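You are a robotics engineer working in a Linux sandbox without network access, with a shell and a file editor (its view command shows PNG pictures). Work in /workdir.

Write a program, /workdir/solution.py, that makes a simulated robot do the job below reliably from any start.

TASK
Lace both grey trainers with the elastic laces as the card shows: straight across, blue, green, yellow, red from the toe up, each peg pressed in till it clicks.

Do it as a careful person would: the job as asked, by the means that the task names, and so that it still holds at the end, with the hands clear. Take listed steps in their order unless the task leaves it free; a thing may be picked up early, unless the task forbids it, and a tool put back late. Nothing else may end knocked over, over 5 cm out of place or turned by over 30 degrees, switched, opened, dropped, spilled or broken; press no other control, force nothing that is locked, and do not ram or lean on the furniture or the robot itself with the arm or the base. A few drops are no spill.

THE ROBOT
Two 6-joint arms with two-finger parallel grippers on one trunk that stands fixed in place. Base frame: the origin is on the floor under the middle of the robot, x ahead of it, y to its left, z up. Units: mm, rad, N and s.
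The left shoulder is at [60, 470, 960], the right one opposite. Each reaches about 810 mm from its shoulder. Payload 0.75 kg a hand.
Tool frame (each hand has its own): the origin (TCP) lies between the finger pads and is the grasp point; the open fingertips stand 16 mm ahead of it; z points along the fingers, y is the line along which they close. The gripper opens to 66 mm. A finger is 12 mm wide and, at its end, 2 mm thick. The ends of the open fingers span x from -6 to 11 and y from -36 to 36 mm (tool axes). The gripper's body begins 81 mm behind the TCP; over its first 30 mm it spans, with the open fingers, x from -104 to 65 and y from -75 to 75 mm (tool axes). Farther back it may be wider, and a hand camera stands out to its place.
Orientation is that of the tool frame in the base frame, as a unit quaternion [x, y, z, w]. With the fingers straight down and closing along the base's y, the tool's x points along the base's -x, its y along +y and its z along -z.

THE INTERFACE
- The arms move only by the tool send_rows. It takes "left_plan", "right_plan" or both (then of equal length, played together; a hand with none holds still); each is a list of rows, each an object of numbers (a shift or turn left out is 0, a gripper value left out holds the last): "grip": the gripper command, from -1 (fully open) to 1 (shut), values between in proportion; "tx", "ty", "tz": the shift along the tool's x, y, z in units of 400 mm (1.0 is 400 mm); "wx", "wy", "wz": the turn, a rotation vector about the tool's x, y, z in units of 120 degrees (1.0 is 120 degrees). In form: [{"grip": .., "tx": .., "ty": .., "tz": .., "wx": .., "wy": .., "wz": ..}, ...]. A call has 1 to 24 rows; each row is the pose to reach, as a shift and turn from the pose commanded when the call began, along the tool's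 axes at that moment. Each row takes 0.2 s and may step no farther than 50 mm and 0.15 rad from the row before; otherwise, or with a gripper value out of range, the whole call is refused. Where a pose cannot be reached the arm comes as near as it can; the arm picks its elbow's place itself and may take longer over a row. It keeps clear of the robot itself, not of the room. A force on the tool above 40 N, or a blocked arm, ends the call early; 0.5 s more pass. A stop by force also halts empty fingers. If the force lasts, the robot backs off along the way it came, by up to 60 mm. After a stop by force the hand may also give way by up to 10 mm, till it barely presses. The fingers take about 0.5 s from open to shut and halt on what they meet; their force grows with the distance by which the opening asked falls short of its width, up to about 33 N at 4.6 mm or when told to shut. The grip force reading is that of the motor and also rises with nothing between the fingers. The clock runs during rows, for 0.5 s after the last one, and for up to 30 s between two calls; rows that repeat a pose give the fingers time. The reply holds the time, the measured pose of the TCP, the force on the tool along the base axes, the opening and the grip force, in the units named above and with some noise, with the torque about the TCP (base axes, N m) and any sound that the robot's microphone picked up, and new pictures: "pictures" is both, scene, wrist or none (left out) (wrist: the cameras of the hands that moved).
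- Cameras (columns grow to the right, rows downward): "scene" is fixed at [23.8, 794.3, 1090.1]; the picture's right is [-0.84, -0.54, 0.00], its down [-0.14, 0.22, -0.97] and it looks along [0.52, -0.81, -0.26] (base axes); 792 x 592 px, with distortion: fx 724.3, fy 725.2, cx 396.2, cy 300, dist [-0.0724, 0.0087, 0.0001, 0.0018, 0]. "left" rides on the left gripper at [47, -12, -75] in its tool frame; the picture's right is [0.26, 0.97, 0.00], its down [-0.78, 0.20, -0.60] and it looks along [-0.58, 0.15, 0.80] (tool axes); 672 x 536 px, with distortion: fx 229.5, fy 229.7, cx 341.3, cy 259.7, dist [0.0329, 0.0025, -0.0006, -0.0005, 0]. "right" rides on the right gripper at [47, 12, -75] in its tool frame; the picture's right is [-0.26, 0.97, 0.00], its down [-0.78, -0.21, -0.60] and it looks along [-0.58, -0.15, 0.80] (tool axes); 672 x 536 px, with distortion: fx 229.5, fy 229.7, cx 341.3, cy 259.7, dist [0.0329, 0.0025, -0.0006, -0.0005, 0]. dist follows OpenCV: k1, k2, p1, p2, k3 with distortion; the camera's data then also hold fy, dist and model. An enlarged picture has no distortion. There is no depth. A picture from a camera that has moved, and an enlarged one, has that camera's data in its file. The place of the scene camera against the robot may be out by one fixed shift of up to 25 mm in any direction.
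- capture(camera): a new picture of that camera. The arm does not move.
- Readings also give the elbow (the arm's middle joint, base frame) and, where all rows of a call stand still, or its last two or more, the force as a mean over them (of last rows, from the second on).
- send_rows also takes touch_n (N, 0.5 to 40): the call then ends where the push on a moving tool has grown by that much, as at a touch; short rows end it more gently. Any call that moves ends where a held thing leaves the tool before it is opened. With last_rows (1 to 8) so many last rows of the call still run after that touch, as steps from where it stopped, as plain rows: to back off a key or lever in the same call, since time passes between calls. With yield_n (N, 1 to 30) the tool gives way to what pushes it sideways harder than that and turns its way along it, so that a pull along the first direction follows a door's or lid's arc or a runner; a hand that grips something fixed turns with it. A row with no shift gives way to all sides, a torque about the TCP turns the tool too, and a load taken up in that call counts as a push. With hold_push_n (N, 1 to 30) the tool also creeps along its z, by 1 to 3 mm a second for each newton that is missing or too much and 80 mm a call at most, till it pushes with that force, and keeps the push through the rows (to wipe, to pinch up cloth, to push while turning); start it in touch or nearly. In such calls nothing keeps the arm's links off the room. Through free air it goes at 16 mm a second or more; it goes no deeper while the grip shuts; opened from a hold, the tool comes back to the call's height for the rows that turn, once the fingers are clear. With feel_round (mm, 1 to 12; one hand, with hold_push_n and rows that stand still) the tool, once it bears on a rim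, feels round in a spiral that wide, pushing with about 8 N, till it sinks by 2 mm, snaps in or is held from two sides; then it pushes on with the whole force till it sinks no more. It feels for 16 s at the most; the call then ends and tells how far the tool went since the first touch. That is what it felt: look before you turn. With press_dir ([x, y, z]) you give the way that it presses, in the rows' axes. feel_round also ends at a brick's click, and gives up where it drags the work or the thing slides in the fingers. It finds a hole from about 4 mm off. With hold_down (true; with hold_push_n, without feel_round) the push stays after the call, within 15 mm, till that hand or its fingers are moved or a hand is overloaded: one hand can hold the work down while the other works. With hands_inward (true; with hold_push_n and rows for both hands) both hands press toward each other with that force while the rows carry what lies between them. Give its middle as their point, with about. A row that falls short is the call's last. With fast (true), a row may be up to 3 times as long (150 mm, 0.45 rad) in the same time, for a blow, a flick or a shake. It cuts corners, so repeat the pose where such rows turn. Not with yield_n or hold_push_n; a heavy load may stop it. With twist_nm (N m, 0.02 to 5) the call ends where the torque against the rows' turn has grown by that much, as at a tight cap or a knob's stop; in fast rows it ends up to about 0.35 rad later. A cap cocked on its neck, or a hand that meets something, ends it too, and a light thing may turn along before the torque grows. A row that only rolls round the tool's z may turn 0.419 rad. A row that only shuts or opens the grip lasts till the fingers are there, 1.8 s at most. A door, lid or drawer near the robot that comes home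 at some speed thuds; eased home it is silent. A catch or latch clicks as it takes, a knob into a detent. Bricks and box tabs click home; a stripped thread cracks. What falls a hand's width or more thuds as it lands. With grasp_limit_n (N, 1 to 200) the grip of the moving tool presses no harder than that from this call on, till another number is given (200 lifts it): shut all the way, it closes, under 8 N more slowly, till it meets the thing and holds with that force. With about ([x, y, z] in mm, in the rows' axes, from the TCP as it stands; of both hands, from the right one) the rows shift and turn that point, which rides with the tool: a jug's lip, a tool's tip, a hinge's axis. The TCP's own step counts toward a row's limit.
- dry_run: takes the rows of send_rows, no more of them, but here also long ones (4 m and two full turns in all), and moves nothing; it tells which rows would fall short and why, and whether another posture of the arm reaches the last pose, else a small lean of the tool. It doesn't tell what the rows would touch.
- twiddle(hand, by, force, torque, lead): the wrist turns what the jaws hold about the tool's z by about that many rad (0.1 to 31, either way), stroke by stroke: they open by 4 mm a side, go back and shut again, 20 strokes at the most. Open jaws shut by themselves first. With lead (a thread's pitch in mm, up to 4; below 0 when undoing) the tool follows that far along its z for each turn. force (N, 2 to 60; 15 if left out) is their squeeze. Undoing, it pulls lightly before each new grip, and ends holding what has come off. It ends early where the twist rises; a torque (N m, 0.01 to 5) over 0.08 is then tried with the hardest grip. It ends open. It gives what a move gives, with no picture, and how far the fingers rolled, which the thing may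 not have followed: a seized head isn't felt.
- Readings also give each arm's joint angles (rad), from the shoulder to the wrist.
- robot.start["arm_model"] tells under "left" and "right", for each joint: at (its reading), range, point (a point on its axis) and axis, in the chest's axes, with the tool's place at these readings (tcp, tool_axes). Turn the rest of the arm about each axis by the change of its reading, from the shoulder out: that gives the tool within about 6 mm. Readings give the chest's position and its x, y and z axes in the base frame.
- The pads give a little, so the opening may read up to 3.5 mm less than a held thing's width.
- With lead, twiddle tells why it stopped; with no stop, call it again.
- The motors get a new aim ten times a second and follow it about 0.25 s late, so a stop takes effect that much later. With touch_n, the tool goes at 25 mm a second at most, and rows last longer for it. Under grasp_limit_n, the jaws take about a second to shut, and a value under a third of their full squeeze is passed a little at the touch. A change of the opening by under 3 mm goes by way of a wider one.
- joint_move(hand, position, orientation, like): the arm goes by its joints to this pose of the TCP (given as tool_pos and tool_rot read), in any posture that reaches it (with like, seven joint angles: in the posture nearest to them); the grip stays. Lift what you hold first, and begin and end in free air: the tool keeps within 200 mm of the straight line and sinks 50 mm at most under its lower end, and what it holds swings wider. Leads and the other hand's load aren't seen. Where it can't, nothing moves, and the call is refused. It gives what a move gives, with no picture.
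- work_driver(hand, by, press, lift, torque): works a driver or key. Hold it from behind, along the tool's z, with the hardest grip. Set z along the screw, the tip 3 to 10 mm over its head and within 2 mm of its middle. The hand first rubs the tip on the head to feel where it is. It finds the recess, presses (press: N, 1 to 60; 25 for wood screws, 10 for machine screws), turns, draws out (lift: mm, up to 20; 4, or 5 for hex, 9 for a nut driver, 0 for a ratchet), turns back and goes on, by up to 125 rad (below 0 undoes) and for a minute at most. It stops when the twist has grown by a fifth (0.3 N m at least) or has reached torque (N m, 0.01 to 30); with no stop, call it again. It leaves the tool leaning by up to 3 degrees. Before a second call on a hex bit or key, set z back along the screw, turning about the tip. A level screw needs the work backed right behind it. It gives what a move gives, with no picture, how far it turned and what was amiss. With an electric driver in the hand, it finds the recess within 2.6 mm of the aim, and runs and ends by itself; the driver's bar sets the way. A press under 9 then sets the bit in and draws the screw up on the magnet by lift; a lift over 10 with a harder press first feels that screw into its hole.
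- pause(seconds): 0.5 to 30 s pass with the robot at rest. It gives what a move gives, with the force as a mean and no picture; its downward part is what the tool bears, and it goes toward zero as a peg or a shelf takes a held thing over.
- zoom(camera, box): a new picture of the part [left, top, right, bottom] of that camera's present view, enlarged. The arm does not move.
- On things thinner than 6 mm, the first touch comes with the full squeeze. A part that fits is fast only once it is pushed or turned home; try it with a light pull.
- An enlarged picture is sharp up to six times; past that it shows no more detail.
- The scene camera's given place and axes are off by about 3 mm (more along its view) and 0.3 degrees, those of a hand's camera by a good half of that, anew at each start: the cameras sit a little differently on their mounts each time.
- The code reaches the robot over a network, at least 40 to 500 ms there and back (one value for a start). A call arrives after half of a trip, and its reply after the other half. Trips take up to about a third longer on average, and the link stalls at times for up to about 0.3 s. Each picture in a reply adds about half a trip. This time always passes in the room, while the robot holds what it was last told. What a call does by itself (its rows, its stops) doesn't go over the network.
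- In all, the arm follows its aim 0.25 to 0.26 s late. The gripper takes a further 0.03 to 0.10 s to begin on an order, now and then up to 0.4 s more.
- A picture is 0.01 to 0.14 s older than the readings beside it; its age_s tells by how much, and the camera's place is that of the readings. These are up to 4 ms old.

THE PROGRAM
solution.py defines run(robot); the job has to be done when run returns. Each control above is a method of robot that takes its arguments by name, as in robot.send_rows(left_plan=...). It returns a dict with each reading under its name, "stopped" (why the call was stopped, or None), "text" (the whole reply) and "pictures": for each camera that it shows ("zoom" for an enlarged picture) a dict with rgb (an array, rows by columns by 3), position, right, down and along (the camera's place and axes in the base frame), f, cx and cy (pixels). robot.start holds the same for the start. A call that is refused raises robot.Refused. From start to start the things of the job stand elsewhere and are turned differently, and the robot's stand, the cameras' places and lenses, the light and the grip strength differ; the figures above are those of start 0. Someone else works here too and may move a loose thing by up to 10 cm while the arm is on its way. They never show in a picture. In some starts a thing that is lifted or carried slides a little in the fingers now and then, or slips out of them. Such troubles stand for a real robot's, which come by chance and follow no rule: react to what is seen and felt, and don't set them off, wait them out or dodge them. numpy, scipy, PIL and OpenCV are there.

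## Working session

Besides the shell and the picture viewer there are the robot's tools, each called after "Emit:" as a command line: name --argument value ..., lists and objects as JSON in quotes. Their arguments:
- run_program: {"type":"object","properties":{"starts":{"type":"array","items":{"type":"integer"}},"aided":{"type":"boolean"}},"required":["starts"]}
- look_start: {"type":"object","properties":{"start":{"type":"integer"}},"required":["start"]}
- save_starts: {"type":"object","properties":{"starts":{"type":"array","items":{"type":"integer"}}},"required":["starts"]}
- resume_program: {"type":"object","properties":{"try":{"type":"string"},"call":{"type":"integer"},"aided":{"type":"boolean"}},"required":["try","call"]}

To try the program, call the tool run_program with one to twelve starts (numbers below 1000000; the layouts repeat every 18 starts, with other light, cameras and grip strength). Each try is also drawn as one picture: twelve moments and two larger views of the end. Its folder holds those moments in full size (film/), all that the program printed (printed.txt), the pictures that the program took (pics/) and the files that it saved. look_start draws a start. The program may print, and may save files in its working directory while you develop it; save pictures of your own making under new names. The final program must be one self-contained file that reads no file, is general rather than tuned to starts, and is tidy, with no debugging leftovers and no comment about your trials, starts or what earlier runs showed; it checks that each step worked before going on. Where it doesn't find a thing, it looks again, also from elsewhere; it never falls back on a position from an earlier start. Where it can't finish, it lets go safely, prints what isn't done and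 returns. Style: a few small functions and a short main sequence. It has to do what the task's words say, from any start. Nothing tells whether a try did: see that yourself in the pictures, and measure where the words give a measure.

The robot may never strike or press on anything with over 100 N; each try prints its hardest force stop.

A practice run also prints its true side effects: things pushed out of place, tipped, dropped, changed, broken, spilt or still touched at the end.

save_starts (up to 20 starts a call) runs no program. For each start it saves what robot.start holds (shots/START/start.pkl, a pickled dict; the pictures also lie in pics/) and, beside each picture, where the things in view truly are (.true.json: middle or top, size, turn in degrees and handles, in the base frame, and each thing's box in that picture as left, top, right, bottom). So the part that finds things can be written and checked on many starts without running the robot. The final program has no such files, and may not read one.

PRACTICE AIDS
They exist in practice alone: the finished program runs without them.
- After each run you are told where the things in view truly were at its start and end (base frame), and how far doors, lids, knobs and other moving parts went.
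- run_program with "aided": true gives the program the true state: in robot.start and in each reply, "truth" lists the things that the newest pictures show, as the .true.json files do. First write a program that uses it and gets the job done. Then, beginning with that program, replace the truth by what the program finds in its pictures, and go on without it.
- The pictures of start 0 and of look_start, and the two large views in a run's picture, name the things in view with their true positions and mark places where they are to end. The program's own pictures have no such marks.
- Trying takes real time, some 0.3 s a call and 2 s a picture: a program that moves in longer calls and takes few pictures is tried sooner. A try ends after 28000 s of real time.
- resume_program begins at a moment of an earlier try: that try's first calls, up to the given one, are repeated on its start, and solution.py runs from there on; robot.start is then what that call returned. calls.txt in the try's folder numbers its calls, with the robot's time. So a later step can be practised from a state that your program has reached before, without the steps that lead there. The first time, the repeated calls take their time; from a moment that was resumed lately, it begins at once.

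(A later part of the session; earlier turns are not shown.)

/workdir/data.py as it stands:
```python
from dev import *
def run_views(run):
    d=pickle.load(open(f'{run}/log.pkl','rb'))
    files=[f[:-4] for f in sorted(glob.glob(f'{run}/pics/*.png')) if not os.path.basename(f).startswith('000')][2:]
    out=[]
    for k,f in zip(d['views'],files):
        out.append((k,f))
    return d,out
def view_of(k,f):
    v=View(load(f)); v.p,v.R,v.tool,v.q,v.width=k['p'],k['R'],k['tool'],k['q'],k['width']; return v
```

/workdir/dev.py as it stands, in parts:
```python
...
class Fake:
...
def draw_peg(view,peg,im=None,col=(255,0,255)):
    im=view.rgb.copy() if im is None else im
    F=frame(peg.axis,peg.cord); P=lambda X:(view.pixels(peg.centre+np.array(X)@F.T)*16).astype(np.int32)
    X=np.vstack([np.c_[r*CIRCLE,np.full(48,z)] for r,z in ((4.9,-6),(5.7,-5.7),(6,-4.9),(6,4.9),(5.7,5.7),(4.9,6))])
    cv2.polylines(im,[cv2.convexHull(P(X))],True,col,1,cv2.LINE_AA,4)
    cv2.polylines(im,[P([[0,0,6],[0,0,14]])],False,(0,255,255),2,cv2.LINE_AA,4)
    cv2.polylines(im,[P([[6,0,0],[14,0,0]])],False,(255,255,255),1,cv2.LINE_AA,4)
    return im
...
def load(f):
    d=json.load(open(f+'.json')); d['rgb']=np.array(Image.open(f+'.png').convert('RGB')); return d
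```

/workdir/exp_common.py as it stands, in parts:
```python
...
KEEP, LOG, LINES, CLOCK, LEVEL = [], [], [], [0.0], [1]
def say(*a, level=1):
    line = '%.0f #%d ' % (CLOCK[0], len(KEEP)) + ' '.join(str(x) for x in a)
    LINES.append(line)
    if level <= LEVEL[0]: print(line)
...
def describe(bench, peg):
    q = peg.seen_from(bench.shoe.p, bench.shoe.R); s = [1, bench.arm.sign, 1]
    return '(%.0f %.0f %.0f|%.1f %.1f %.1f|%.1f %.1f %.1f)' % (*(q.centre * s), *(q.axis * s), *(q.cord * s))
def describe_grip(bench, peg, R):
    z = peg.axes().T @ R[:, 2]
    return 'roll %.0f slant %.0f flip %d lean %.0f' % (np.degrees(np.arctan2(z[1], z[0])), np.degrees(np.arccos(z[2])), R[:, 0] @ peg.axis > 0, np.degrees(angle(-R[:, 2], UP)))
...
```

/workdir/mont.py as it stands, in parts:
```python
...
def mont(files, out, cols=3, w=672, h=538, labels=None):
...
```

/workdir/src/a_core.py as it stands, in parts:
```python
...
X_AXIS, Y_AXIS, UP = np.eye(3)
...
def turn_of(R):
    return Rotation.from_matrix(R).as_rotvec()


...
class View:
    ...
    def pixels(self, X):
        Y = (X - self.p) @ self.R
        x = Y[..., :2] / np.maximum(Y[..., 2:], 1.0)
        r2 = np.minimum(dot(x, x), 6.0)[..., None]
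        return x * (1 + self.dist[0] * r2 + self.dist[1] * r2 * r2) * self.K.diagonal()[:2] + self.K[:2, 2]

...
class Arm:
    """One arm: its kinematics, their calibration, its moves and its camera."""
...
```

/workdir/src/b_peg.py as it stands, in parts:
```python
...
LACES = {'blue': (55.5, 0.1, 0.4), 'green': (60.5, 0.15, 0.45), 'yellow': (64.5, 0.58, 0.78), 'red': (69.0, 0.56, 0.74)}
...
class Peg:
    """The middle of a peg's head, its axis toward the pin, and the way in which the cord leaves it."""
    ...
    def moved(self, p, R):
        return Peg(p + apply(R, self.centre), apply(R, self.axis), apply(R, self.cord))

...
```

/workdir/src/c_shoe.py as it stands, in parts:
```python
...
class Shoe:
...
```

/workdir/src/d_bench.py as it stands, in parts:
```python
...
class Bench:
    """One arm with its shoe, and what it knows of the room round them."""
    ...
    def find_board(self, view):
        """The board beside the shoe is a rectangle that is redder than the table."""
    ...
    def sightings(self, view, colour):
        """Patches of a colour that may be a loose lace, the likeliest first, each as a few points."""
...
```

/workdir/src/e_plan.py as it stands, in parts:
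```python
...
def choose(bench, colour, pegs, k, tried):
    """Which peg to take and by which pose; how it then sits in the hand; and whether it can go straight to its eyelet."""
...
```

```bash
cd /workdir
cat >> dev.py <<'E'
_z,_n=Arm.zoom,Arm.note
exec(open('/workdir/exp_common.py').read()); Arm.zoom,Arm.note=_z,_n; np.set_printoptions(precision=2)
def benches(n,d):
    shoes=[Shoe(s,d['out'][k]['p'],d['out'][k]['R']) for k,s in (('left',1),('right',-1))]; B={}
    for side,sh in zip(('left','right'),shoes):
        o=d['out'][side]; A=Arm(Fake(n),side); A.offsets,A.mount,A.eye=o['offsets'],o['mount'],o['eye']; B[side]=Bench(A,sh,shoes)
    return B
E
cat > t22.py <<'E'
from data import *
import time
P=pickle.load(open('/tmp/pegs.pkl','rb')); LEVEL[0]=1
for n in map(int,sys.argv[1:]):
    d,vs=run_views(f'runs/016_start{n}'); B=benches(n,d)
    for side,b in B.items():
        dz=b.shoe.p[2]-818.6; b.shoe.p[2]-=dz
        v=[view_of(k,f) for k,f in vs if k['tag']=='survey' and k['side']==side][0]
        b.find_board(v); print(n,side,'board',b.board and (b.board[0]-b.shoe.p)[:2].round(), b.board and np.degrees(turn_of(b.board[1])[2]).round(),[len(b.sightings(v,c)) for c in LACES])
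        for row,c in enumerate(LACES):
            for X in b.sightings(v,c)[:1]: b.loose[c]=X
        for row,c in enumerate(LACES):
            pegs=[Peg(p[3]-dz*UP,p[4],p[5]) for p in P if p[:3]==(n,side,c)]
            if len(pegs)==2:
                b.focus=pegs[0].centre; t0=time.time(); LINES.clear()
                try: peg,(p,R),held,direct=choose(b,c,pegs,2*row+1,[]); print('  ',c,describe(b,peg),direct,describe_grip(b,peg,R),[' '.join(l.split()[3:6]) for l in LINES],round(time.time()-t0,1))
                except Failed as e: print('  ',c,e,[describe(b,p) for p in pegs],LINES)
E
python3 t22.py 1 2 6
```

```text
1 left board [-18. 156.] 0.0 [1, 1, 2, 1]
   blue (-40 275 -72|1.0 -0.3 -0.0|-0.3 -1.0 -0.1) True roll 90 slant 75 flip 0 lean 14 ['True 1.3 2.5', 'True 11.4 86.1'] 0.1
   green (-13 244 -71|-0.0 0.0 1.0|1.0 0.1 0.0) False roll 70 slant 135 flip 0 lean 45 ['True 0.0 1000.0', 'True 0.0 1000.0', 'False 0.6 5.4', 'False 1.2 7.4'] 0.2
   yellow (-110 210 -60|-0.5 0.6 0.7|0.6 0.7 -0.2) True roll 90 slant 85 flip 0 lean 47 ['True 7.5 10.5', 'True 1.5 6.7', 'False 1.2 3.7', 'False 0.7 2.3'] 0.2
   red (-137 157 -72|0.7 -0.7 0.0|-0.7 -0.7 -0.2) True roll 70 slant 75 flip 0 lean 19 ['True 0.9 2.6', 'True 10.6 12.8'] 0.1
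1 right board [ -14. -138.] 0.0 [2, 1, 3, 1]
   green (165 50 -74|-0.9 0.4 -0.1|0.4 0.9 -0.0) False roll -90 slant 105 flip 1 lean 18 ['True 3.4 52.2', 'False 1.2 4.9'] 0.0
   red (-98 166 -66|0.2 0.9 -0.3|1.0 -0.1 0.2) True roll -60 slant 45 flip 0 lean 46 ['True 0.3 0.4', 'True 9.0 10.6'] 0.1
2 left board [-16. 156.] 0.0 [2, 1, 1, 2]
   blue (-26 231 -72|-0.7 -0.7 0.0|-0.7 0.7 0.0) True roll 90 slant 65 flip 0 lean 25 ['True 11.8 55.9', 'True 1.3 2.0'] 0.1
   green (-12 324 -72|-0.4 0.9 0.0|0.9 0.4 -0.1) True roll 80 slant 65 flip 0 lean 27 ['True 0.9 1000.9', 'True 1.8 2.5'] 0.1
   red (-2 236 -73|0.7 -0.7 0.1|-0.7 -0.7 -0.0) True roll 90 slant 75 flip 0 lean 18 ['True 11.9 14.1', 'True 1.4 3.1'] 0.0
2 right board [  -8. -180.] -4.0 [1, 1, 2, 1]
   green (128 161 -73|0.9 -0.4 0.1|-0.4 -0.9 -0.0) True roll -90 slant 65 flip 0 lean 29 ['True 1.4 2.2', 'True 0.9 1000.9'] 0.0
   red (-190 125 -72|-0.3 0.9 -0.0|0.9 0.3 0.1) True roll -80 slant 75 flip 0 lean 22 ['True 3.0 4.7', 'True 8.6 12.5'] 0.1
6 left board [-20. 154.] 0.0 [2, 2, 1, 0]
   blue (-59 255 -72|-0.8 -0.6 -0.1|-0.6 0.8 0.1) True roll 90 slant 55 flip 0 lean 31 ['True 11.6 18.1', 'True 1.2 1.9'] 0.1
   green (94 189 -73|0.6 0.8 -0.0|0.8 -0.6 -0.2) True roll 80 slant 45 flip 0 lean 44 ['True 1.2 1.6'] 0.0
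6 right board [ -18. -166.] 0.0 [2, 1, 2, 2]
   blue (5 236 -72|-1.0 0.1 -0.2|0.2 1.0 -0.1) True roll -100 slant 75 flip 0 lean 17 ['True 4.1 7.1', 'True 10.4 15.2', 'False 1.7 4.7', 'False 2.3 5.8'] 0.1
   green (-111 97 -72|-0.9 -0.3 -0.0|-0.3 0.9 0.0) True roll -100 slant 65 flip 0 lean 25 ['True 10.7 15.3', 'True 3.6 7.0', 'False 0.8 3.3', 'False 1.2 2.9'] 0.1
   red (-115 150 -71|0.2 -0.4 -0.9|0.9 0.4 0.1) True roll -160 slant 35 flip 0 lean 49 ['True 6.0 10.8', 'True 3.9 4.0'] 0.1
```

Emit:
run_program --starts '[0,1,2,3,4,7]'

```text
start 0: the program ran to its end; ended at 180 s after 96 calls; force stops 0; side effects: none; picture: runs/017_start0/film.png
truly, at the start (base frame, mm): blue elastic lace middle [446.0, 368.0, 744.0]; blue lace peg middle [440.0, 340.0, 746.0], turned 69.0 degrees; blue lace peg middle [458.0, 393.0, 746.0], turned -107.0 degrees; blue elastic lace middle [472.0, -139.0, 747.0]; blue lace peg middle [496.0, -154.0, 746.0], turned 150.0 degrees; blue lace peg middle [445.0, -137.0, 746.0], turned -9.0 degrees; green elastic lace middle [496.0, 265.0, 756.0]; green lace peg middle [512.0, 291.0, 758.0], turned -127.0 degrees; green lace peg middle [473.0, 245.0, 758.0], turned 46.0 degrees; green elastic lace middle [407.0, -194.0, 744.0]; green lace peg middle [419.0, -221.0, 746.0], turned 113.0 degrees; green lace peg middle [411.0, -164.0, 746.0], turned -96.0 degrees; yellow elastic lace middle [385.0, 328.0, 748.0]; yellow lace peg middle [378.0, 360.0, 746.0], turned -65.0 degrees; yellow lace peg middle [396.0, 298.0, 746.0], turned 99.0 degrees; yellow elastic lace middle [554.0, -94.0, 746.0]
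truly, at the end (base frame, mm): blue elastic lace middle [542.0, 294.0, 840.0]; blue lace peg middle [536.0, 322.0, 837.0], turned -97.0 degrees; blue lace peg middle [556.0, 272.0, 836.0], turned 145.0 degrees; blue elastic lace middle [472.0, -139.0, 747.0]; blue lace peg middle [496.0, -154.0, 746.0], turned 150.0 degrees; blue lace peg middle [445.0, -137.0, 746.0], turned -9.0 degrees; green elastic lace middle [470.0, 274.0, 757.0]; green lace peg middle [497.0, 291.0, 758.0], turned -160.0 degrees; green lace peg middle [442.0, 261.0, 758.0], turned 34.0 degrees; green elastic lace middle [407.0, -194.0, 744.0]; green lace peg middle [419.0, -221.0, 746.0], turned 113.0 degrees; green lace peg middle [411.0, -164.0, 746.0], turned -96.0 degrees; yellow elastic lace middle [385.0, 328.0, 748.0]; yellow lace peg middle [378.0, 360.0, 746.0], turned -65.0 degrees; yellow lace peg middle [396.0, 298.0, 746.0], turned 99.0 degrees; yellow elastic lace middle [554.0, -94.0, 746.0]
180 #22 gs = find_pegs(views, colour, X, 64, (TABLE, TABLE + (115 if on_shoe else 42)))
  File "solution.py", line 416, in find_pegs
    fill.append(sample(cv2.GaussianBlur(closed, (0, 0), 3.5 * k), view.pixels(points)) * view.shows(points, 4 * k))
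                ~~~~~~^^^^^^^^^^^^^^^^^^^^^^^^^^^^^^^^^^^^^^^^^^^^^^^^^^^^^^^^^^^^^^^^
  File "solution.py", line 273, in sample
    out = cv2.remap(img, flat, None, cv2.INTER_LINEAR, borderMode=cv2.BORDER_REPLICATE)
cv2.error: OpenCV(4.12.0) /io/opencv/modules/imgproc/src/imgwarp.cpp:1703: error: (-215:Assertion failed) !_map1.empty() in function 'remap'


cpu 4

start 1: the program ran to its end; ended at 579 s after 327 calls; force stops 1, the hardest at 40 N; side effects: tie green left a is still touched; grey trainer left is still touched; picture: runs/017_start1/film.png
truly, at the start (base frame, mm): blue elastic lace middle [423.0, 339.0, 746.0]; blue lace peg middle [418.0, 311.0, 746.0], turned 72.0 degrees; blue lace peg middle [435.0, 364.0, 746.0], turned -108.0 degrees; blue elastic lace middle [416.0, -227.0, 757.0]; blue lace peg middle [419.0, -255.0, 758.0], turned 88.0 degrees; blue lace peg middle [423.0, -200.0, 758.0], turned -94.0 degrees; green elastic lace middle [489.0, 338.0, 746.0]; green lace peg middle [459.0, 333.0, 750.0], turned 6.0 degrees; green lace peg middle [519.0, 344.0, 750.0], turned -167.0 degrees; green elastic lace middle [606.0, -168.0, 746.0]; green lace peg middle [620.0, -196.0, 746.0], turned 126.0 degrees; green lace peg middle [587.0, -143.0, 746.0], turned -63.0 degrees; yellow elastic lace middle [380.0, 320.0, 748.0]; yellow lace peg middle [360.0, 295.0, 746.0], turned 60.0 degrees; yellow lace peg middle [394.0, 349.0, 746.0], turned -125.0 degrees; yellow elastic lace middle [456.0, -234.0, 760.0]
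truly, at the end (base frame, mm): blue elastic lace middle [560.0, 6.0, 832.0]; blue lace peg middle [581.0, 19.0, 826.0], turned -121.0 degrees; blue lace peg middle [538.0, -7.0, 832.0], turned 66.0 degrees; blue elastic lace middle [416.0, -227.0, 757.0]; blue lace peg middle [419.0, -255.0, 758.0], turned 88.0 degrees; blue lace peg middle [423.0, -200.0, 758.0], turned -94.0 degrees; green elastic lace middle [517.0, 110.0, 799.0]; green lace peg middle [507.0, 103.0, 825.0], turned 65.0 degrees; green lace peg middle [526.0, 105.0, 773.0], turned 34.0 degrees; green elastic lace middle [606.0, -168.0, 746.0]; green lace peg middle [620.0, -196.0, 746.0], turned 126.0 degrees; green lace peg middle [587.0, -143.0, 746.0], turned -63.0 degrees; yellow elastic lace middle [372.0, 316.0, 744.0]; yellow lace peg middle [348.0, 295.0, 746.0], turned 47.0 degrees; yellow lace peg middle [389.0, 344.0, 746.0], turned -129.0 degrees; yellow elastic lace middle [456.0, -234.0, 760.0]
234 #33 LACE left blue True
579 #56 .T @ R) / np.radians(120)], **options):
           ~~~~~~~~~^^^^^^^^^^^^^^^^^^^^^^^^^^^^^^^^^^^^^^^^^^^^^^^^^^^^^^^^^^^^^^^^^^^^^^^^^^^^
  File "solution.py", line 192, in send
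    reply = self.note(self.robot.send_rows(**{self.side + '_plan': rows}, **options))
                      ~~~~~~~~~~~~~~~~~~~~^^^^^^^^^^^^^^^^^^^^^^^^^^^^^^^^^^^^^^^^^^
           ~~~~~~~~~~~~^^
Refused: row 1 steps farther than a row can; nothing moved

cpu 11

start 2: the program ran to its end; ended at 203 s after 121 calls; force stops 0; side effects: grey trainer left is still touched; tie blue left b is still touched; tie blue left is still touched; picture: runs/017_start2/film.png
truly, at the start (base frame, mm): blue elastic lace middle [427.0, 341.0, 746.0]; blue lace peg middle [444.0, 318.0, 746.0], turned 136.0 degrees; blue lace peg middle [404.0, 358.0, 746.0], turned -47.0 degrees; blue elastic lace middle [543.0, -176.0, 745.0]; blue lace peg middle [534.0, -202.0, 746.0], turned 75.0 degrees; blue lace peg middle [542.0, -148.0, 746.0], turned -94.0 degrees; green elastic lace middle [488.0, 426.0, 744.0]; green lace peg middle [459.0, 417.0, 746.0], turned 25.0 degrees; green lace peg middle [515.0, 441.0, 746.0], turned -160.0 degrees; green elastic lace middle [592.0, -217.0, 744.0]; green lace peg middle [604.0, -245.0, 746.0], turned 113.0 degrees; green lace peg middle [595.0, -187.0, 746.0], turned -94.0 degrees; yellow elastic lace middle [327.0, 225.0, 743.0]; yellow lace peg middle [343.0, 198.0, 746.0], turned 121.0 degrees; yellow lace peg middle [323.0, 256.0, 746.0], turned -83.0 degrees; yellow elastic lace middle [480.0, -158.0, 746.0]
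truly, at the end (base frame, mm): blue elastic lace middle [461.0, 92.0, 815.0]; blue lace peg middle [472.0, 70.0, 814.0], turned 113.0 degrees; blue lace peg middle [459.0, 118.0, 814.0], turned -90.0 degrees; blue elastic lace middle [543.0, -176.0, 745.0]; blue lace peg middle [534.0, -202.0, 746.0], turned 75.0 degrees; blue lace peg middle [542.0, -148.0, 746.0], turned -94.0 degrees; green elastic lace middle [488.0, 426.0, 744.0]; green lace peg middle [459.0, 417.0, 746.0], turned 25.0 degrees; green lace peg middle [515.0, 441.0, 746.0], turned -160.0 degrees; green elastic lace middle [592.0, -217.0, 744.0]; green lace peg middle [604.0, -245.0, 746.0], turned 113.0 degrees; green lace peg middle [595.0, -187.0, 746.0], turned -94.0 degrees; yellow elastic lace middle [327.0, 225.0, 743.0]; yellow lace peg middle [343.0, 198.0, 746.0], turned 121.0 degrees; yellow lace peg middle [323.0, 256.0, 746.0], turned -83.0 degrees; yellow elastic lace middle [480.0, -158.0, 746.0]
203 #27 .T @ R) / np.radians(120)], **options):
           ~~~~~~~~~^^^^^^^^^^^^^^^^^^^^^^^^^^^^^^^^^^^^^^^^^^^^^^^^^^^^^^^^^^^^^^^^^^^^^^^^^^^^
  File "solution.py", line 192, in send
    reply = self.note(self.robot.send_rows(**{self.side + '_plan': rows}, **options))
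                      ~~~~~~~~~~~~~~~~~~~~^^^^^^^^^^^^^^^^^^^^^^^^^^^^^^^^^^^^^^^^^^
           ~~~~~~~~~~~~^^
Refused: row 1 steps farther than a row can; nothing moved

cpu 5

start 3: the program ran to its end; ended at 370 s after 199 calls; force stops 1, the hardest at 45 N; side effects: none; picture: runs/017_start3/film.png
truly, at the start (base frame, mm): blue elastic lace middle [569.0, 336.0, 744.0]; blue lace peg middle [594.0, 323.0, 746.0], turned 149.0 degrees; blue lace peg middle [553.0, 358.0, 746.0], turned -49.0 degrees; blue elastic lace middle [233.0, -134.0, 745.0]; blue lace peg middle [233.0, -106.0, 746.0], turned -84.0 degrees; blue lace peg middle [244.0, -160.0, 746.0], turned 108.0 degrees; green elastic lace middle [437.0, 338.0, 759.0]; green lace peg middle [461.0, 357.0, 758.0], turned -146.0 degrees; green lace peg middle [408.0, 328.0, 758.0], turned 21.0 degrees; green elastic lace middle [474.0, -283.0, 744.0]; green lace peg middle [472.0, -252.0, 746.0], turned -99.0 degrees; green lace peg middle [471.0, -313.0, 746.0], turned 95.0 degrees; yellow elastic lace middle [272.0, 305.0, 744.0]; yellow lace peg middle [246.0, 325.0, 746.0], turned -35.0 degrees; yellow lace peg middle [302.0, 296.0, 746.0], turned 160.0 degrees; yellow elastic lace middle [399.0, -183.0, 759.0]
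truly, at the end (base frame, mm): blue elastic lace middle [387.0, 252.0, 754.0]; blue lace peg middle [407.0, 233.0, 746.0], turned 128.0 degrees; blue lace peg middle [373.0, 275.0, 758.0], turned -49.0 degrees; blue elastic lace middle [233.0, -134.0, 745.0]; blue lace peg middle [233.0, -106.0, 746.0], turned -84.0 degrees; blue lace peg middle [244.0, -160.0, 746.0], turned 108.0 degrees; green elastic lace middle [435.0, 338.0, 758.0]; green lace peg middle [460.0, 357.0, 758.0], turned -148.0 degrees; green lace peg middle [406.0, 329.0, 758.0], turned 23.0 degrees; green elastic lace middle [474.0, -283.0, 744.0]; green lace peg middle [472.0, -252.0, 746.0], turned -99.0 degrees; green lace peg middle [471.0, -313.0, 746.0], turned 95.0 degrees; yellow elastic lace middle [272.0, 305.0, 744.0]; yellow lace peg middle [246.0, 325.0, 746.0], turned -35.0 degrees; yellow lace peg middle [302.0, 296.0, 746.0], turned 160.0 degrees; yellow elastic lace middle [399.0, -183.0, 759.0]
370 #35 gs = find_pegs(views, colour, X, 64, (TABLE, TABLE + (115 if on_shoe else 42)))
  File "solution.py", line 416, in find_pegs
    fill.append(sample(cv2.GaussianBlur(closed, (0, 0), 3.5 * k), view.pixels(points)) * view.shows(points, 4 * k))
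                ~~~~~~^^^^^^^^^^^^^^^^^^^^^^^^^^^^^^^^^^^^^^^^^^^^^^^^^^^^^^^^^^^^^^^^
  File "solution.py", line 273, in sample
    out = cv2.remap(img, flat, None, cv2.INTER_LINEAR, borderMode=cv2.BORDER_REPLICATE)
cv2.error: OpenCV(4.12.0) /io/opencv/modules/imgproc/src/imgwarp.cpp:1703: error: (-215:Assertion failed) !_map1.empty() in function 'remap'


cpu 6

start 4: the program ran to its end; ended at 857 s after 421 calls; force stops 0; side effects: tie green left b is still touched; tie green left is still touched; picture: runs/017_start4/film.png
truly, at the start (base frame, mm): blue elastic lace middle [302.0, 224.0, 747.0]; blue lace peg middle [303.0, 252.0, 746.0], turned -97.0 degrees; blue lace peg middle [292.0, 198.0, 746.0], turned 76.0 degrees; blue elastic lace middle [395.0, -265.0, 756.0]; blue lace peg middle [416.0, -246.0, 758.0], turned -132.0 degrees; blue lace peg middle [382.0, -287.0, 746.0], turned 49.0 degrees; green elastic lace middle [480.0, 434.0, 745.0]; green lace peg middle [507.0, 448.0, 746.0], turned -160.0 degrees; green lace peg middle [450.0, 430.0, 746.0], turned 14.0 degrees; green elastic lace middle [356.0, -165.0, 745.0]; green lace peg middle [346.0, -194.0, 746.0], turned 77.0 degrees; green lace peg middle [358.0, -135.0, 746.0], turned -100.0 degrees; yellow elastic lace middle [352.0, 314.0, 746.0]; yellow lace peg middle [372.0, 339.0, 746.0], turned -124.0 degrees; yellow lace peg middle [339.0, 284.0, 746.0], turned 61.0 degrees; yellow elastic lace middle [485.0, -236.0, 755.0]
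truly, at the end (base frame, mm): blue elastic lace middle [427.0, 240.0, 757.0]; blue lace peg middle [426.0, 212.0, 758.0], turned 77.0 degrees; blue lace peg middle [435.0, 267.0, 758.0], turned -96.0 degrees; blue elastic lace middle [395.0, -265.0, 756.0]; blue lace peg middle [416.0, -246.0, 758.0], turned -132.0 degrees; blue lace peg middle [382.0, -287.0, 746.0], turned 49.0 degrees; green elastic lace middle [419.0, 58.0, 761.0]; green lace peg middle [408.0, 47.0, 747.0], turned 104.0 degrees; green elastic lace middle [356.0, -165.0, 745.0]; green lace peg middle [346.0, -194.0, 746.0], turned 77.0 degrees; green lace peg middle [358.0, -135.0, 746.0], turned -100.0 degrees; yellow elastic lace middle [352.0, 314.0, 746.0]; yellow lace peg middle [372.0, 339.0, 746.0], turned -124.0 degrees; yellow lace peg middle [339.0, 284.0, 746.0], turned 61.0 degrees; yellow elastic lace middle [485.0, -236.0, 755.0]; yellow lace peg middle [459.0, -219.0, 758.0], turned -35.0 degrees
487 #43 LACE left blue False
857 #63 .T @ R) / np.radians(120)], **options):
           ~~~~~~~~~^^^^^^^^^^^^^^^^^^^^^^^^^^^^^^^^^^^^^^^^^^^^^^^^^^^^^^^^^^^^^^^^^^^^^^^^^^^^
  File "solution.py", line 192, in send
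    reply = self.note(self.robot.send_rows(**{self.side + '_plan': rows}, **options))
                      ~~~~~~~~~~~~~~~~~~~~^^^^^^^^^^^^^^^^^^^^^^^^^^^^^^^^^^^^^^^^^^
           ~~~~~~~~~~~~^^
Refused: row 1 steps farther than a row can; nothing moved

cpu 11

start 7: the program ran to its end; ended at 483 s after 311 calls; force stops 3, the hardest at 40 N; side effects: none; picture: runs/017_start7/film.png
truly, at the start (base frame, mm): blue elastic lace middle [285.0, 361.0, 744.0]; blue lace peg middle [257.0, 357.0, 746.0], turned 17.0 degrees; blue lace peg middle [310.0, 372.0, 746.0], turned -164.0 degrees; blue elastic lace middle [418.0, -197.0, 745.0]; blue lace peg middle [415.0, -225.0, 746.0], turned 78.0 degrees; blue lace peg middle [431.0, -172.0, 746.0], turned -112.0 degrees; green elastic lace middle [415.0, 412.0, 756.0]; green lace peg middle [410.0, 441.0, 758.0], turned -78.0 degrees; green lace peg middle [431.0, 386.0, 758.0], turned 117.0 degrees; green elastic lace middle [296.0, -58.0, 746.0]; green lace peg middle [276.0, -82.0, 746.0], turned 45.0 degrees; green lace peg middle [322.0, -43.0, 746.0], turned -146.0 degrees; yellow elastic lace middle [274.0, 440.0, 745.0]; yellow lace peg middle [244.0, 427.0, 746.0], turned 12.0 degrees; yellow lace peg middle [305.0, 449.0, 746.0], turned -152.0 degrees; yellow elastic lace middle [395.0, -72.0, 759.0]
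truly, at the end (base frame, mm): blue elastic lace middle [393.0, 329.0, 746.0]; blue lace peg middle [420.0, 323.0, 746.0], turned 176.0 degrees; blue lace peg middle [365.0, 327.0, 746.0], turned -4.0 degrees; blue elastic lace middle [418.0, -197.0, 745.0]; blue lace peg middle [415.0, -225.0, 746.0], turned 78.0 degrees; blue lace peg middle [431.0, -172.0, 746.0], turned -112.0 degrees; green elastic lace middle [475.0, 391.0, 829.0]; green lace peg middle [451.0, 406.0, 826.0], turned -28.0 degrees; green lace peg middle [498.0, 385.0, 813.0], turned 154.0 degrees; green elastic lace middle [296.0, -58.0, 746.0]; green lace peg middle [276.0, -82.0, 746.0], turned 45.0 degrees; yellow elastic lace middle [274.0, 440.0, 745.0]; yellow lace peg middle [244.0, 427.0, 746.0], turned 12.0 degrees; yellow lace peg middle [305.0, 449.0, 746.0], turned -152.0 degrees; yellow elastic lace middle [395.0, -72.0, 759.0]; yellow lace peg middle [364.0, -65.0, 758.0], turned -14.0 degrees
361 #48 LACE left blue False
483 #60 gs = find_pegs(views, colour, X, 64, (TABLE, TABLE + (115 if on_shoe else 42)))
  File "solution.py", line 416, in find_pegs
    fill.append(sample(cv2.GaussianBlur(closed, (0, 0), 3.5 * k), view.pixels(points)) * view.shows(points, 4 * k))
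                ~~~~~~^^^^^^^^^^^^^^^^^^^^^^^^^^^^^^^^^^^^^^^^^^^^^^^^^^^^^^^^^^^^^^^^
  File "solution.py", line 273, in sample
    out = cv2.remap(img, flat, None, cv2.INTER_LINEAR, borderMode=cv2.BORDER_REPLICATE)
cv2.error: OpenCV(4.12.0) /io/opencv/modules/imgproc/src/imgwarp.cpp:1703: error: (-215:Assertion failed) !_map1.empty() in function 'remap'


cpu 11
```

```bash
cd /workdir; for n in 1 2; do echo == $n; grep -v "shoe \[" runs/017_start$n/log.txt | grep -E "^[0-9]" | cut -c1-210; done
```

```text
== 1
46 #12 calibrated left 9 0.19 [464.8  86.7 818.6]
52 #13 board 0.4 None
55 #14 board 0.4 None
60 #15 board 0.4 None
63 #16 board 0.4176568 [-14.  158.  -66.6]
63 #16 survey 3 {'blue': array([-47., 248.]), 'green': array([ 18., 249.]), 'yellow': array([-92., 227.]), 'red': array([-163.,  129.])}
68 #18  see blue ['(-39 276 -72|1.0 -0.3 -0.0|-0.3 -0.9 -0.2)', '(-56 223 -71|1.0 -0.3 0.0|0.3 1.0 0.1)'] 232
68 #18   plan True 1.8 2.9 roll 80 slant 75 flip 0 lean 15
68 #18   plan True 10.4 85.6 roll -120 slant 95 flip 0 lean 27
68 #18  take 1 True roll 80 slant 75 flip 0 lean 15
72 #19   track [0.4 0.1 0.2] 8
75 #19   at [ 0.1  0.  -0.4]
76 #19   width 10.6
92 #20   held [ 1.2  0.  13.2] [78. 75.  2.] 0 10.6
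100 #20 STOP ['stopped in row 10 (left hand): it sank and bears again, or is held from two sides; the commanded pose is now the measured one'] [ 1.   1.   1.  -1.   1.2 -1.4]
100 #20  press 1 [4.1] spin/tilt [10. 11.] from [  0.2   3.5 -10.3] to [-0.5 -0.5  0.9] snap stopped in row 10 (left  10.6
111 #22  see blue ['(40 -25 -2|-0.3 0.0 -0.9|0.1 1.0 -0.0)', '(58 27 -6|-0.9 0.4 -0.3|-0.4 -0.9 -0.0)'] 0
111 #22   plan True 0.0 1.0 roll -50 slant 75 flip 0 lean 37
111 #22  take 0 True roll -50 slant 75 flip 0 lean 37
121 #23   track [-0.3 -0.   0.5] 7
126 #23   at [-0.8 -2.2 -1.2]
128 #23   width 10.4
135 #24   held [ 4.8  0.  13.3] [66. 75. 21.] 26 10.4
147 #24 STOP ['stopped in row 10 (left hand): it sank and bears again, or is held from two sides; the commanded pose is now the measured one'] [0.5 0.7 1.7 1.7 0.6 1.2]
147 #24  press 0 [0.7] spin/tilt [0. 0.] from [ -0.5  -1.5 -13.3] to [ 1.4 -2.9 -8.5] None stopped in row 10 (left  10.7
149 #25   held [ 6.6 -0.1 12.3] [87. 66. 20.] 25 10.7
172 #25  press 0 [11.5] spin/tilt [15. 11.] from [  4.3   0.1 -17.9] to [-5.4  7.2 -9. ] None None 10.7
175 #26   held [ 8.2 -0.1 10.4] [100.  87.  12.] 26 10.7
175 #27   held [ 9.4 -0.1  9.5] [110. 100.  10.] 27 10.7
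175 #27  lay [5.5] (39 23 1|-0.7 0.0 0.7|-0.5 -0.7 -0.5)
198 #29  see blue ['(39 -25 0|-0.3 -0.0 -1.0|-0.9 0.2 0.2)', '(22 17 4|0.7 -0.1 -0.7|-0.2 -1.0 -0.0)'] 0
198 #29   plan True 0.5 1.6 roll 40 slant 45 flip 0 lean 34
198 #29  take 0 True roll 40 slant 45 flip 0 lean 34
203 #30   track [-0.   0.4 -0.1] 6
209 #30   at [-1.6  0.5 -1.9]
210 #30   width 10.5
215 #31   held [ 5.3 -0.  13.2] [39. 45.  4.] 5 10.4
224 #31 STOP ['stopped in row 10 (left hand): it sank and bears again, or is held from two sides; the commanded pose is now the measured one'] [0.4 1.  1.  0.8 1.3 1.7]
224 #31  press 0 [1.1] spin/tilt [30.  0.] from [ 0.   0.4 -9. ] to [-0.1 -0.7 -2.3] snap stopped in row 10 (left  10.4
234 #33  see blue ['(39 25 -1|-0.3 0.1 -0.9|0.5 -0.8 -0.3)', '(40 -24 -1|-0.4 -0.1 -0.9|-0.7 0.7 0.2)'] 0
234 #33 LACE left blue True
241 #35  see green ['(64 255 -72|-0.1 -0.0 1.0|-1.0 -0.2 -0.1)', '(2 250 -70|0.1 -0.1 1.0|1.0 0.0 -0.1)'] 0
241 #35   plan True 0.0 1000.0 roll -10 slant 155 flip 0 lean 20
241 #35   plan True 0.0 1000.0 roll -50 slant 175 flip 1 lean 1
241 #35   plan False 0.9 7.1 roll -80 slant 145 flip 1 lean 35
241 #35   plan False 2.1 6.9 roll 80 slant 135 flip 0 lean 47
241 #35  take 3 False roll 80 slant 135 flip 0 lean 47
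248 #36   track [-0.2 -0.6 -1.5] 11
251 #36   at [ 1.1 -0.5 -1.9]
252 #36   width 10.1
253 #37   held [ 1.5 -0.  13.5] [137. 135.   1.] 1 10.6
253 #37  lay [3.1] (-11 178 -58|0.9 0.4 0.0|0.4 -0.9 -0.0)
279 #39  see green ['(-12 175 -60|0.9 0.4 -0.0|0.4 -0.9 0.1)', '(13 120 -60|0.9 0.5 -0.0|-0.5 0.9 0.0)'] 0
279 #39   plan True 1.5 2.0 roll 90 slant 45 flip 0 lean 45
279 #39   plan True 11.9 20.5 roll -120 slant 85 flip 0 lean 29
279 #39  take 3 True roll 90 slant 45 flip 0 lean 45
287 #40   track [0.2 0.2 0.4] 9
290 #40   at [-0.1 -0.5 -0.5]
292 #40   width 10.7
308 #41   held [ 1.3 -0.  14.2] [41. 45.  2.] 0 10.7
323 #41 STOP ['stopped in row 10 (left hand): it sank and bears again, or is held from two sides; the commanded pose is now the measured one'] [ 1.   1.   0.8 -0.6  1.3 -1.8]
323 #41  press 3 [0.5] spin/tilt [20.  0.] from [ 0.4 -0.2 -9.3] to [0.6 2.2 0.6] None stopped in row 10 (left  10.5
325 #42   held [ 1.7  0.  13.9] [38. 41.  1.] 0 10.5
335 #42 STOP ['stopped in row 10 (left hand): it sank and bears again, or is held from two sides; the commanded pose is now the measured one'] [ 1.   1.   0.9 -0.6  1.2 -1.9]
335 #42  press 3 [0.5] spin/tilt [20.  0.] from [ -3.8  -1.6 -20.2] to [-0.5  0.4 -0.8] None stopped in row 10 (left  10.5
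338 #43   held [ 1.5  0.  13.6] [35. 38.  2.] 0 10.5
348 #43 STOP ['stopped in row 10 (left hand): it sank and bears again, or is held from two sides; the commanded pose is now the measured one'] [ 0.9  1.   0.9 -0.5  1.2 -1.9]
348 #43  press 3 [0.5] spin/tilt [20.  0.] from [ -4.4  -1.5 -22.9] to [-4.7 -0.2  0.6] snap stopped in row 10 (left  10.5
358 #45  see green ['(25 30 2|-1.0 -0.2 -0.2|0.1 -1.0 0.2)', '(15 -28 4|-0.2 0.1 -1.0|0.3 1.0 0.0)'] 1002
358 #45   plan True 0.9 1.5 roll -80 slant 65 flip 0 lean 26
358 #45  take 2 True roll -80 slant 65 flip 0 lean 26
363 #46   track [-0.  -0.   0.2] 7
369 #46   at [ 1.2 -1.6  0.7]
370 #46   width 10.6
379 #47   held [ 3.5 -0.  14.4] [58. 65.  7.] 35 10.7
402 #47  press 2 [0.8] spin/tilt [10.  0.] from [ -2.7  -5.7 -20. ] to [ -6.   -8.6 -15.7] None None 10.7
405 #48   held [ 0.4  0.  12.8] [54. 58.  2.] 6 10.7
428 #48  press 2 [0.4] spin/tilt [10.  0.] from [  1.3  -2.  -15.4] to [  5.3  -3.8 -13.8] None None 10.7
430 #49   held [ 0.9  0.  12.3] [50. 54.  2.] 3 10.5
453 #49  press 2 [0.5] spin/tilt [20.  0.] from [ 5.3 -1.5 -7.5] to [ 0.2 -1.7 -6.1] None None 10.5
455 #50   held [ 1.3  0.  11.6] [48. 50.  2.] 3 10.6
455 #50  lay [0.4] (14 26 9|-0.9 -0.1 -0.4|0.1 -1.0 0.0)
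457 #50 STOP ['stopped in row 6 (left hand): the force on the tool passed its limit at 40 N (the readings are from after the stop); the commanded pose is now the mea'] [ 0.9  0.7  1.5 -0.7  0.8 -1.7]
457 #50  FAILED the arm was stopped: stopped in row 6 (left hand): the force on the tool passed its limit at 40 N (the readings are from after the stop); the commanded pose is now the measured one
468 #52  see green ['(13 22 7|-0.1 -0.8 -0.6|1.0 -0.2 0.0)', '(74 14 5|-0.1 0.1 -1.0|-1.0 -0.1 0.1)'] 242
468 #52   plan True 1.2 1.7 roll -160 slant 25 flip 0 lean 46
468 #52   plan True 0.3 0.3 roll -180 slant 45 flip 0 lean 40
468 #52  take 3 True roll -180 slant 45 flip 0 lean 40
473 #53   track [-0.3 -0.1 -0.1] 8
478 #53   at [-1.2  0.2 -0.4]
479 #53   width 10.7
500 #54   held [ 5.9 -0.1 15.3] [49. 45.  5.] 3 10.6
524 #54  press 3 [0.] spin/tilt [0. 0.] from [ 15.7  16.1 -35. ] to [ 16.7   8.7 -32.3] None None 10.7
529 #55   held [ 6.9 -0.1 15. ] [53. 49.  4.] 4 10.7
551 #55  press 3 [0.4] spin/tilt [10.  0.] from [ 34.5  23.3 -23. ] to [ 32.3  21.9 -16.1] None None 10.7
557 #56   held [ 6.8 -0.1 14.9] [55. 53.  2.] 3 10.6
579 #56  press 3 [0.7] spin/tilt [10.  0.] from [49.2 28.7 -1.6] to [48.3 17.4  2.7] None None 10.7
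579 #56 .T @ R) / np.radians(120)], **options):
== 2
44 #12 calibrated left 9 0.09 [463.9  88.7 818.6]
50 #13 board 0.4 None
52 #14 board 0.4 None
56 #15 board 0.4 None
59 #16 board 0.47126082 [-14.  158.  -66.6]
59 #16 survey 3 {'blue': array([-47., 255.]), 'red': array([-30., 210.]), 'green': array([ 16., 334.]), 'yellow': array([-142.,  136.])}
64 #18  see blue ['(-63 271 -71|-0.7 -0.7 0.0|0.7 -0.7 -0.0)', '(-24 232 -71|-0.7 -0.7 0.0|-0.7 0.7 0.1)'] 418
64 #18   plan True 12.0 18.2 roll -120 slant 65 flip 0 lean 40
64 #18   plan True 5.7 6.0 roll 90 slant 55 flip 0 lean 37
64 #18   plan False 0.9 3.4 roll -80 slant 85 flip 0 lean 11
64 #18   plan False 5.4 6.9 roll 80 slant 85 flip 1 lean 15
64 #18  take 1 True roll 90 slant 55 flip 0 lean 37
70 #19   track [ 0.1 -0.3  0.4] 16
73 #19   at [-0.8  1.8 -2.6]
74 #19   width 10.5
87 #20   held [ 3.8 -0.  14.6] [50. 55. 10.] 2 10.5
93 #20 STOP ['stopped in row 10 (left hand): it sank and bears again, or is held from two sides; the commanded pose is now the measured one'] [ 0.9  1.   0.9 -0.6  1.2 -1.6]
93 #20  press 1 [0.] spin/tilt [0. 0.] from [ -0.7  -0.2 -10.5] to [-0.   2.  -2.4] snap stopped in row 10 (left  10.5
104 #22  see blue ['(43 30 0|-0.8 0.2 -0.6|-0.1 -1.0 -0.3)', '(40 -25 -2|-0.4 -0.0 -0.9|-0.2 1.0 0.1)'] 0
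104 #22   plan True 0.0 0.2 roll -30 slant 55 flip 0 lean 34
104 #22  take 0 True roll -30 slant 55 flip 0 lean 34
114 #23   track [-0.1 -0.   0.3] 7
119 #23   at [-0.  -1.   1.6]
120 #23   width 10.6
124 #24   held [ 4.3  0.1 10.8] [51. 55.  4.] 3 10.6
147 #24  press 0 [1.5] spin/tilt [10.  0.] from [-0.1 -0.8 -9.3] to [-2.6  7.2 -0.4] None None 10.6
150 #25   held [5.4 0.  8.2] [52. 51.  6.] 10 10.6
172 #25  press 0 [5.6] spin/tilt [0. 0.] from [-3.3  8.1 -1.9] to [-6.8 18.3  1.3] None None 10.6
176 #26   held [ 6.5 -0.   6.1] [48. 52.  4.] 11 10.6
198 #26  press 0 [9.1] spin/tilt [0. 0.] from [-1.9 28.   3.2] to [-6.4 36.8  6.2] None None 10.7
203 #27   held [ 7.2 -0.1  4.6] [45. 48.  2.] 10 10.6
203 #27  lay [3.4] (39 23 6|-0.7 0.0 -0.7|0.5 -0.7 -0.5)
203 #27 .T @ R) / np.radians(120)], **options):
```

```bash
cd /workdir; cat > show.py <<'E'
from data import *
# usage: show.py run cols width start:idx,idx ...   (idx as in log '#n' = the n-th picture)
run,cols,w=sys.argv[1],int(sys.argv[2]),int(sys.argv[3]); ims=[];lab=[]
for a in sys.argv[4:]:
    n,ks=a.split(':'); d,vs=run_views(glob.glob(f'runs/{run}_start{n}')[0])
    for k in ks.split(','):
        for i in (range(int(k.split('-')[0]),int(k.split('-')[1])+1)):
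            pass
        if False: pass
E
cat > show.py <<'E'
from data import *
run,cols,w=sys.argv[1],int(sys.argv[2]),int(sys.argv[3]); ims=[];lab=[]
for a in sys.argv[4:]:
    n,ks=a.split(':'); d,vs=run_views(f'runs/{run}_start{n}')
    for k in ks.split(','):
        for i in range(int(k.split('-')[0]),int(k.split('-')[-1])+1):
            kk,f=vs[i-1]; v=view_of(kk,f); im=v.rgb.copy()
            if 'held' in kk: im=draw_peg(v,Peg(*kk['held']).moved(*v.tool))
            for X in kk.get('marks',[]): cv2.drawMarker(im,tuple(np.clip(v.pixels(X),-999,9999).astype(int)),(0,255,0),0,8)
            ims.append(im); lab.append(f'{n} #{i}')
mont(ims,'v/a.png',cols,w,int(w*.8),lab)
E
python3 show.py 017 4 480 1:20,21,23,24,25,41,47,48 2:21,23,24,25 && grep -n "feel" -A0 runs/017_start2/calls.txt | cut -c1-300 | head
```

```text
(no output)
```

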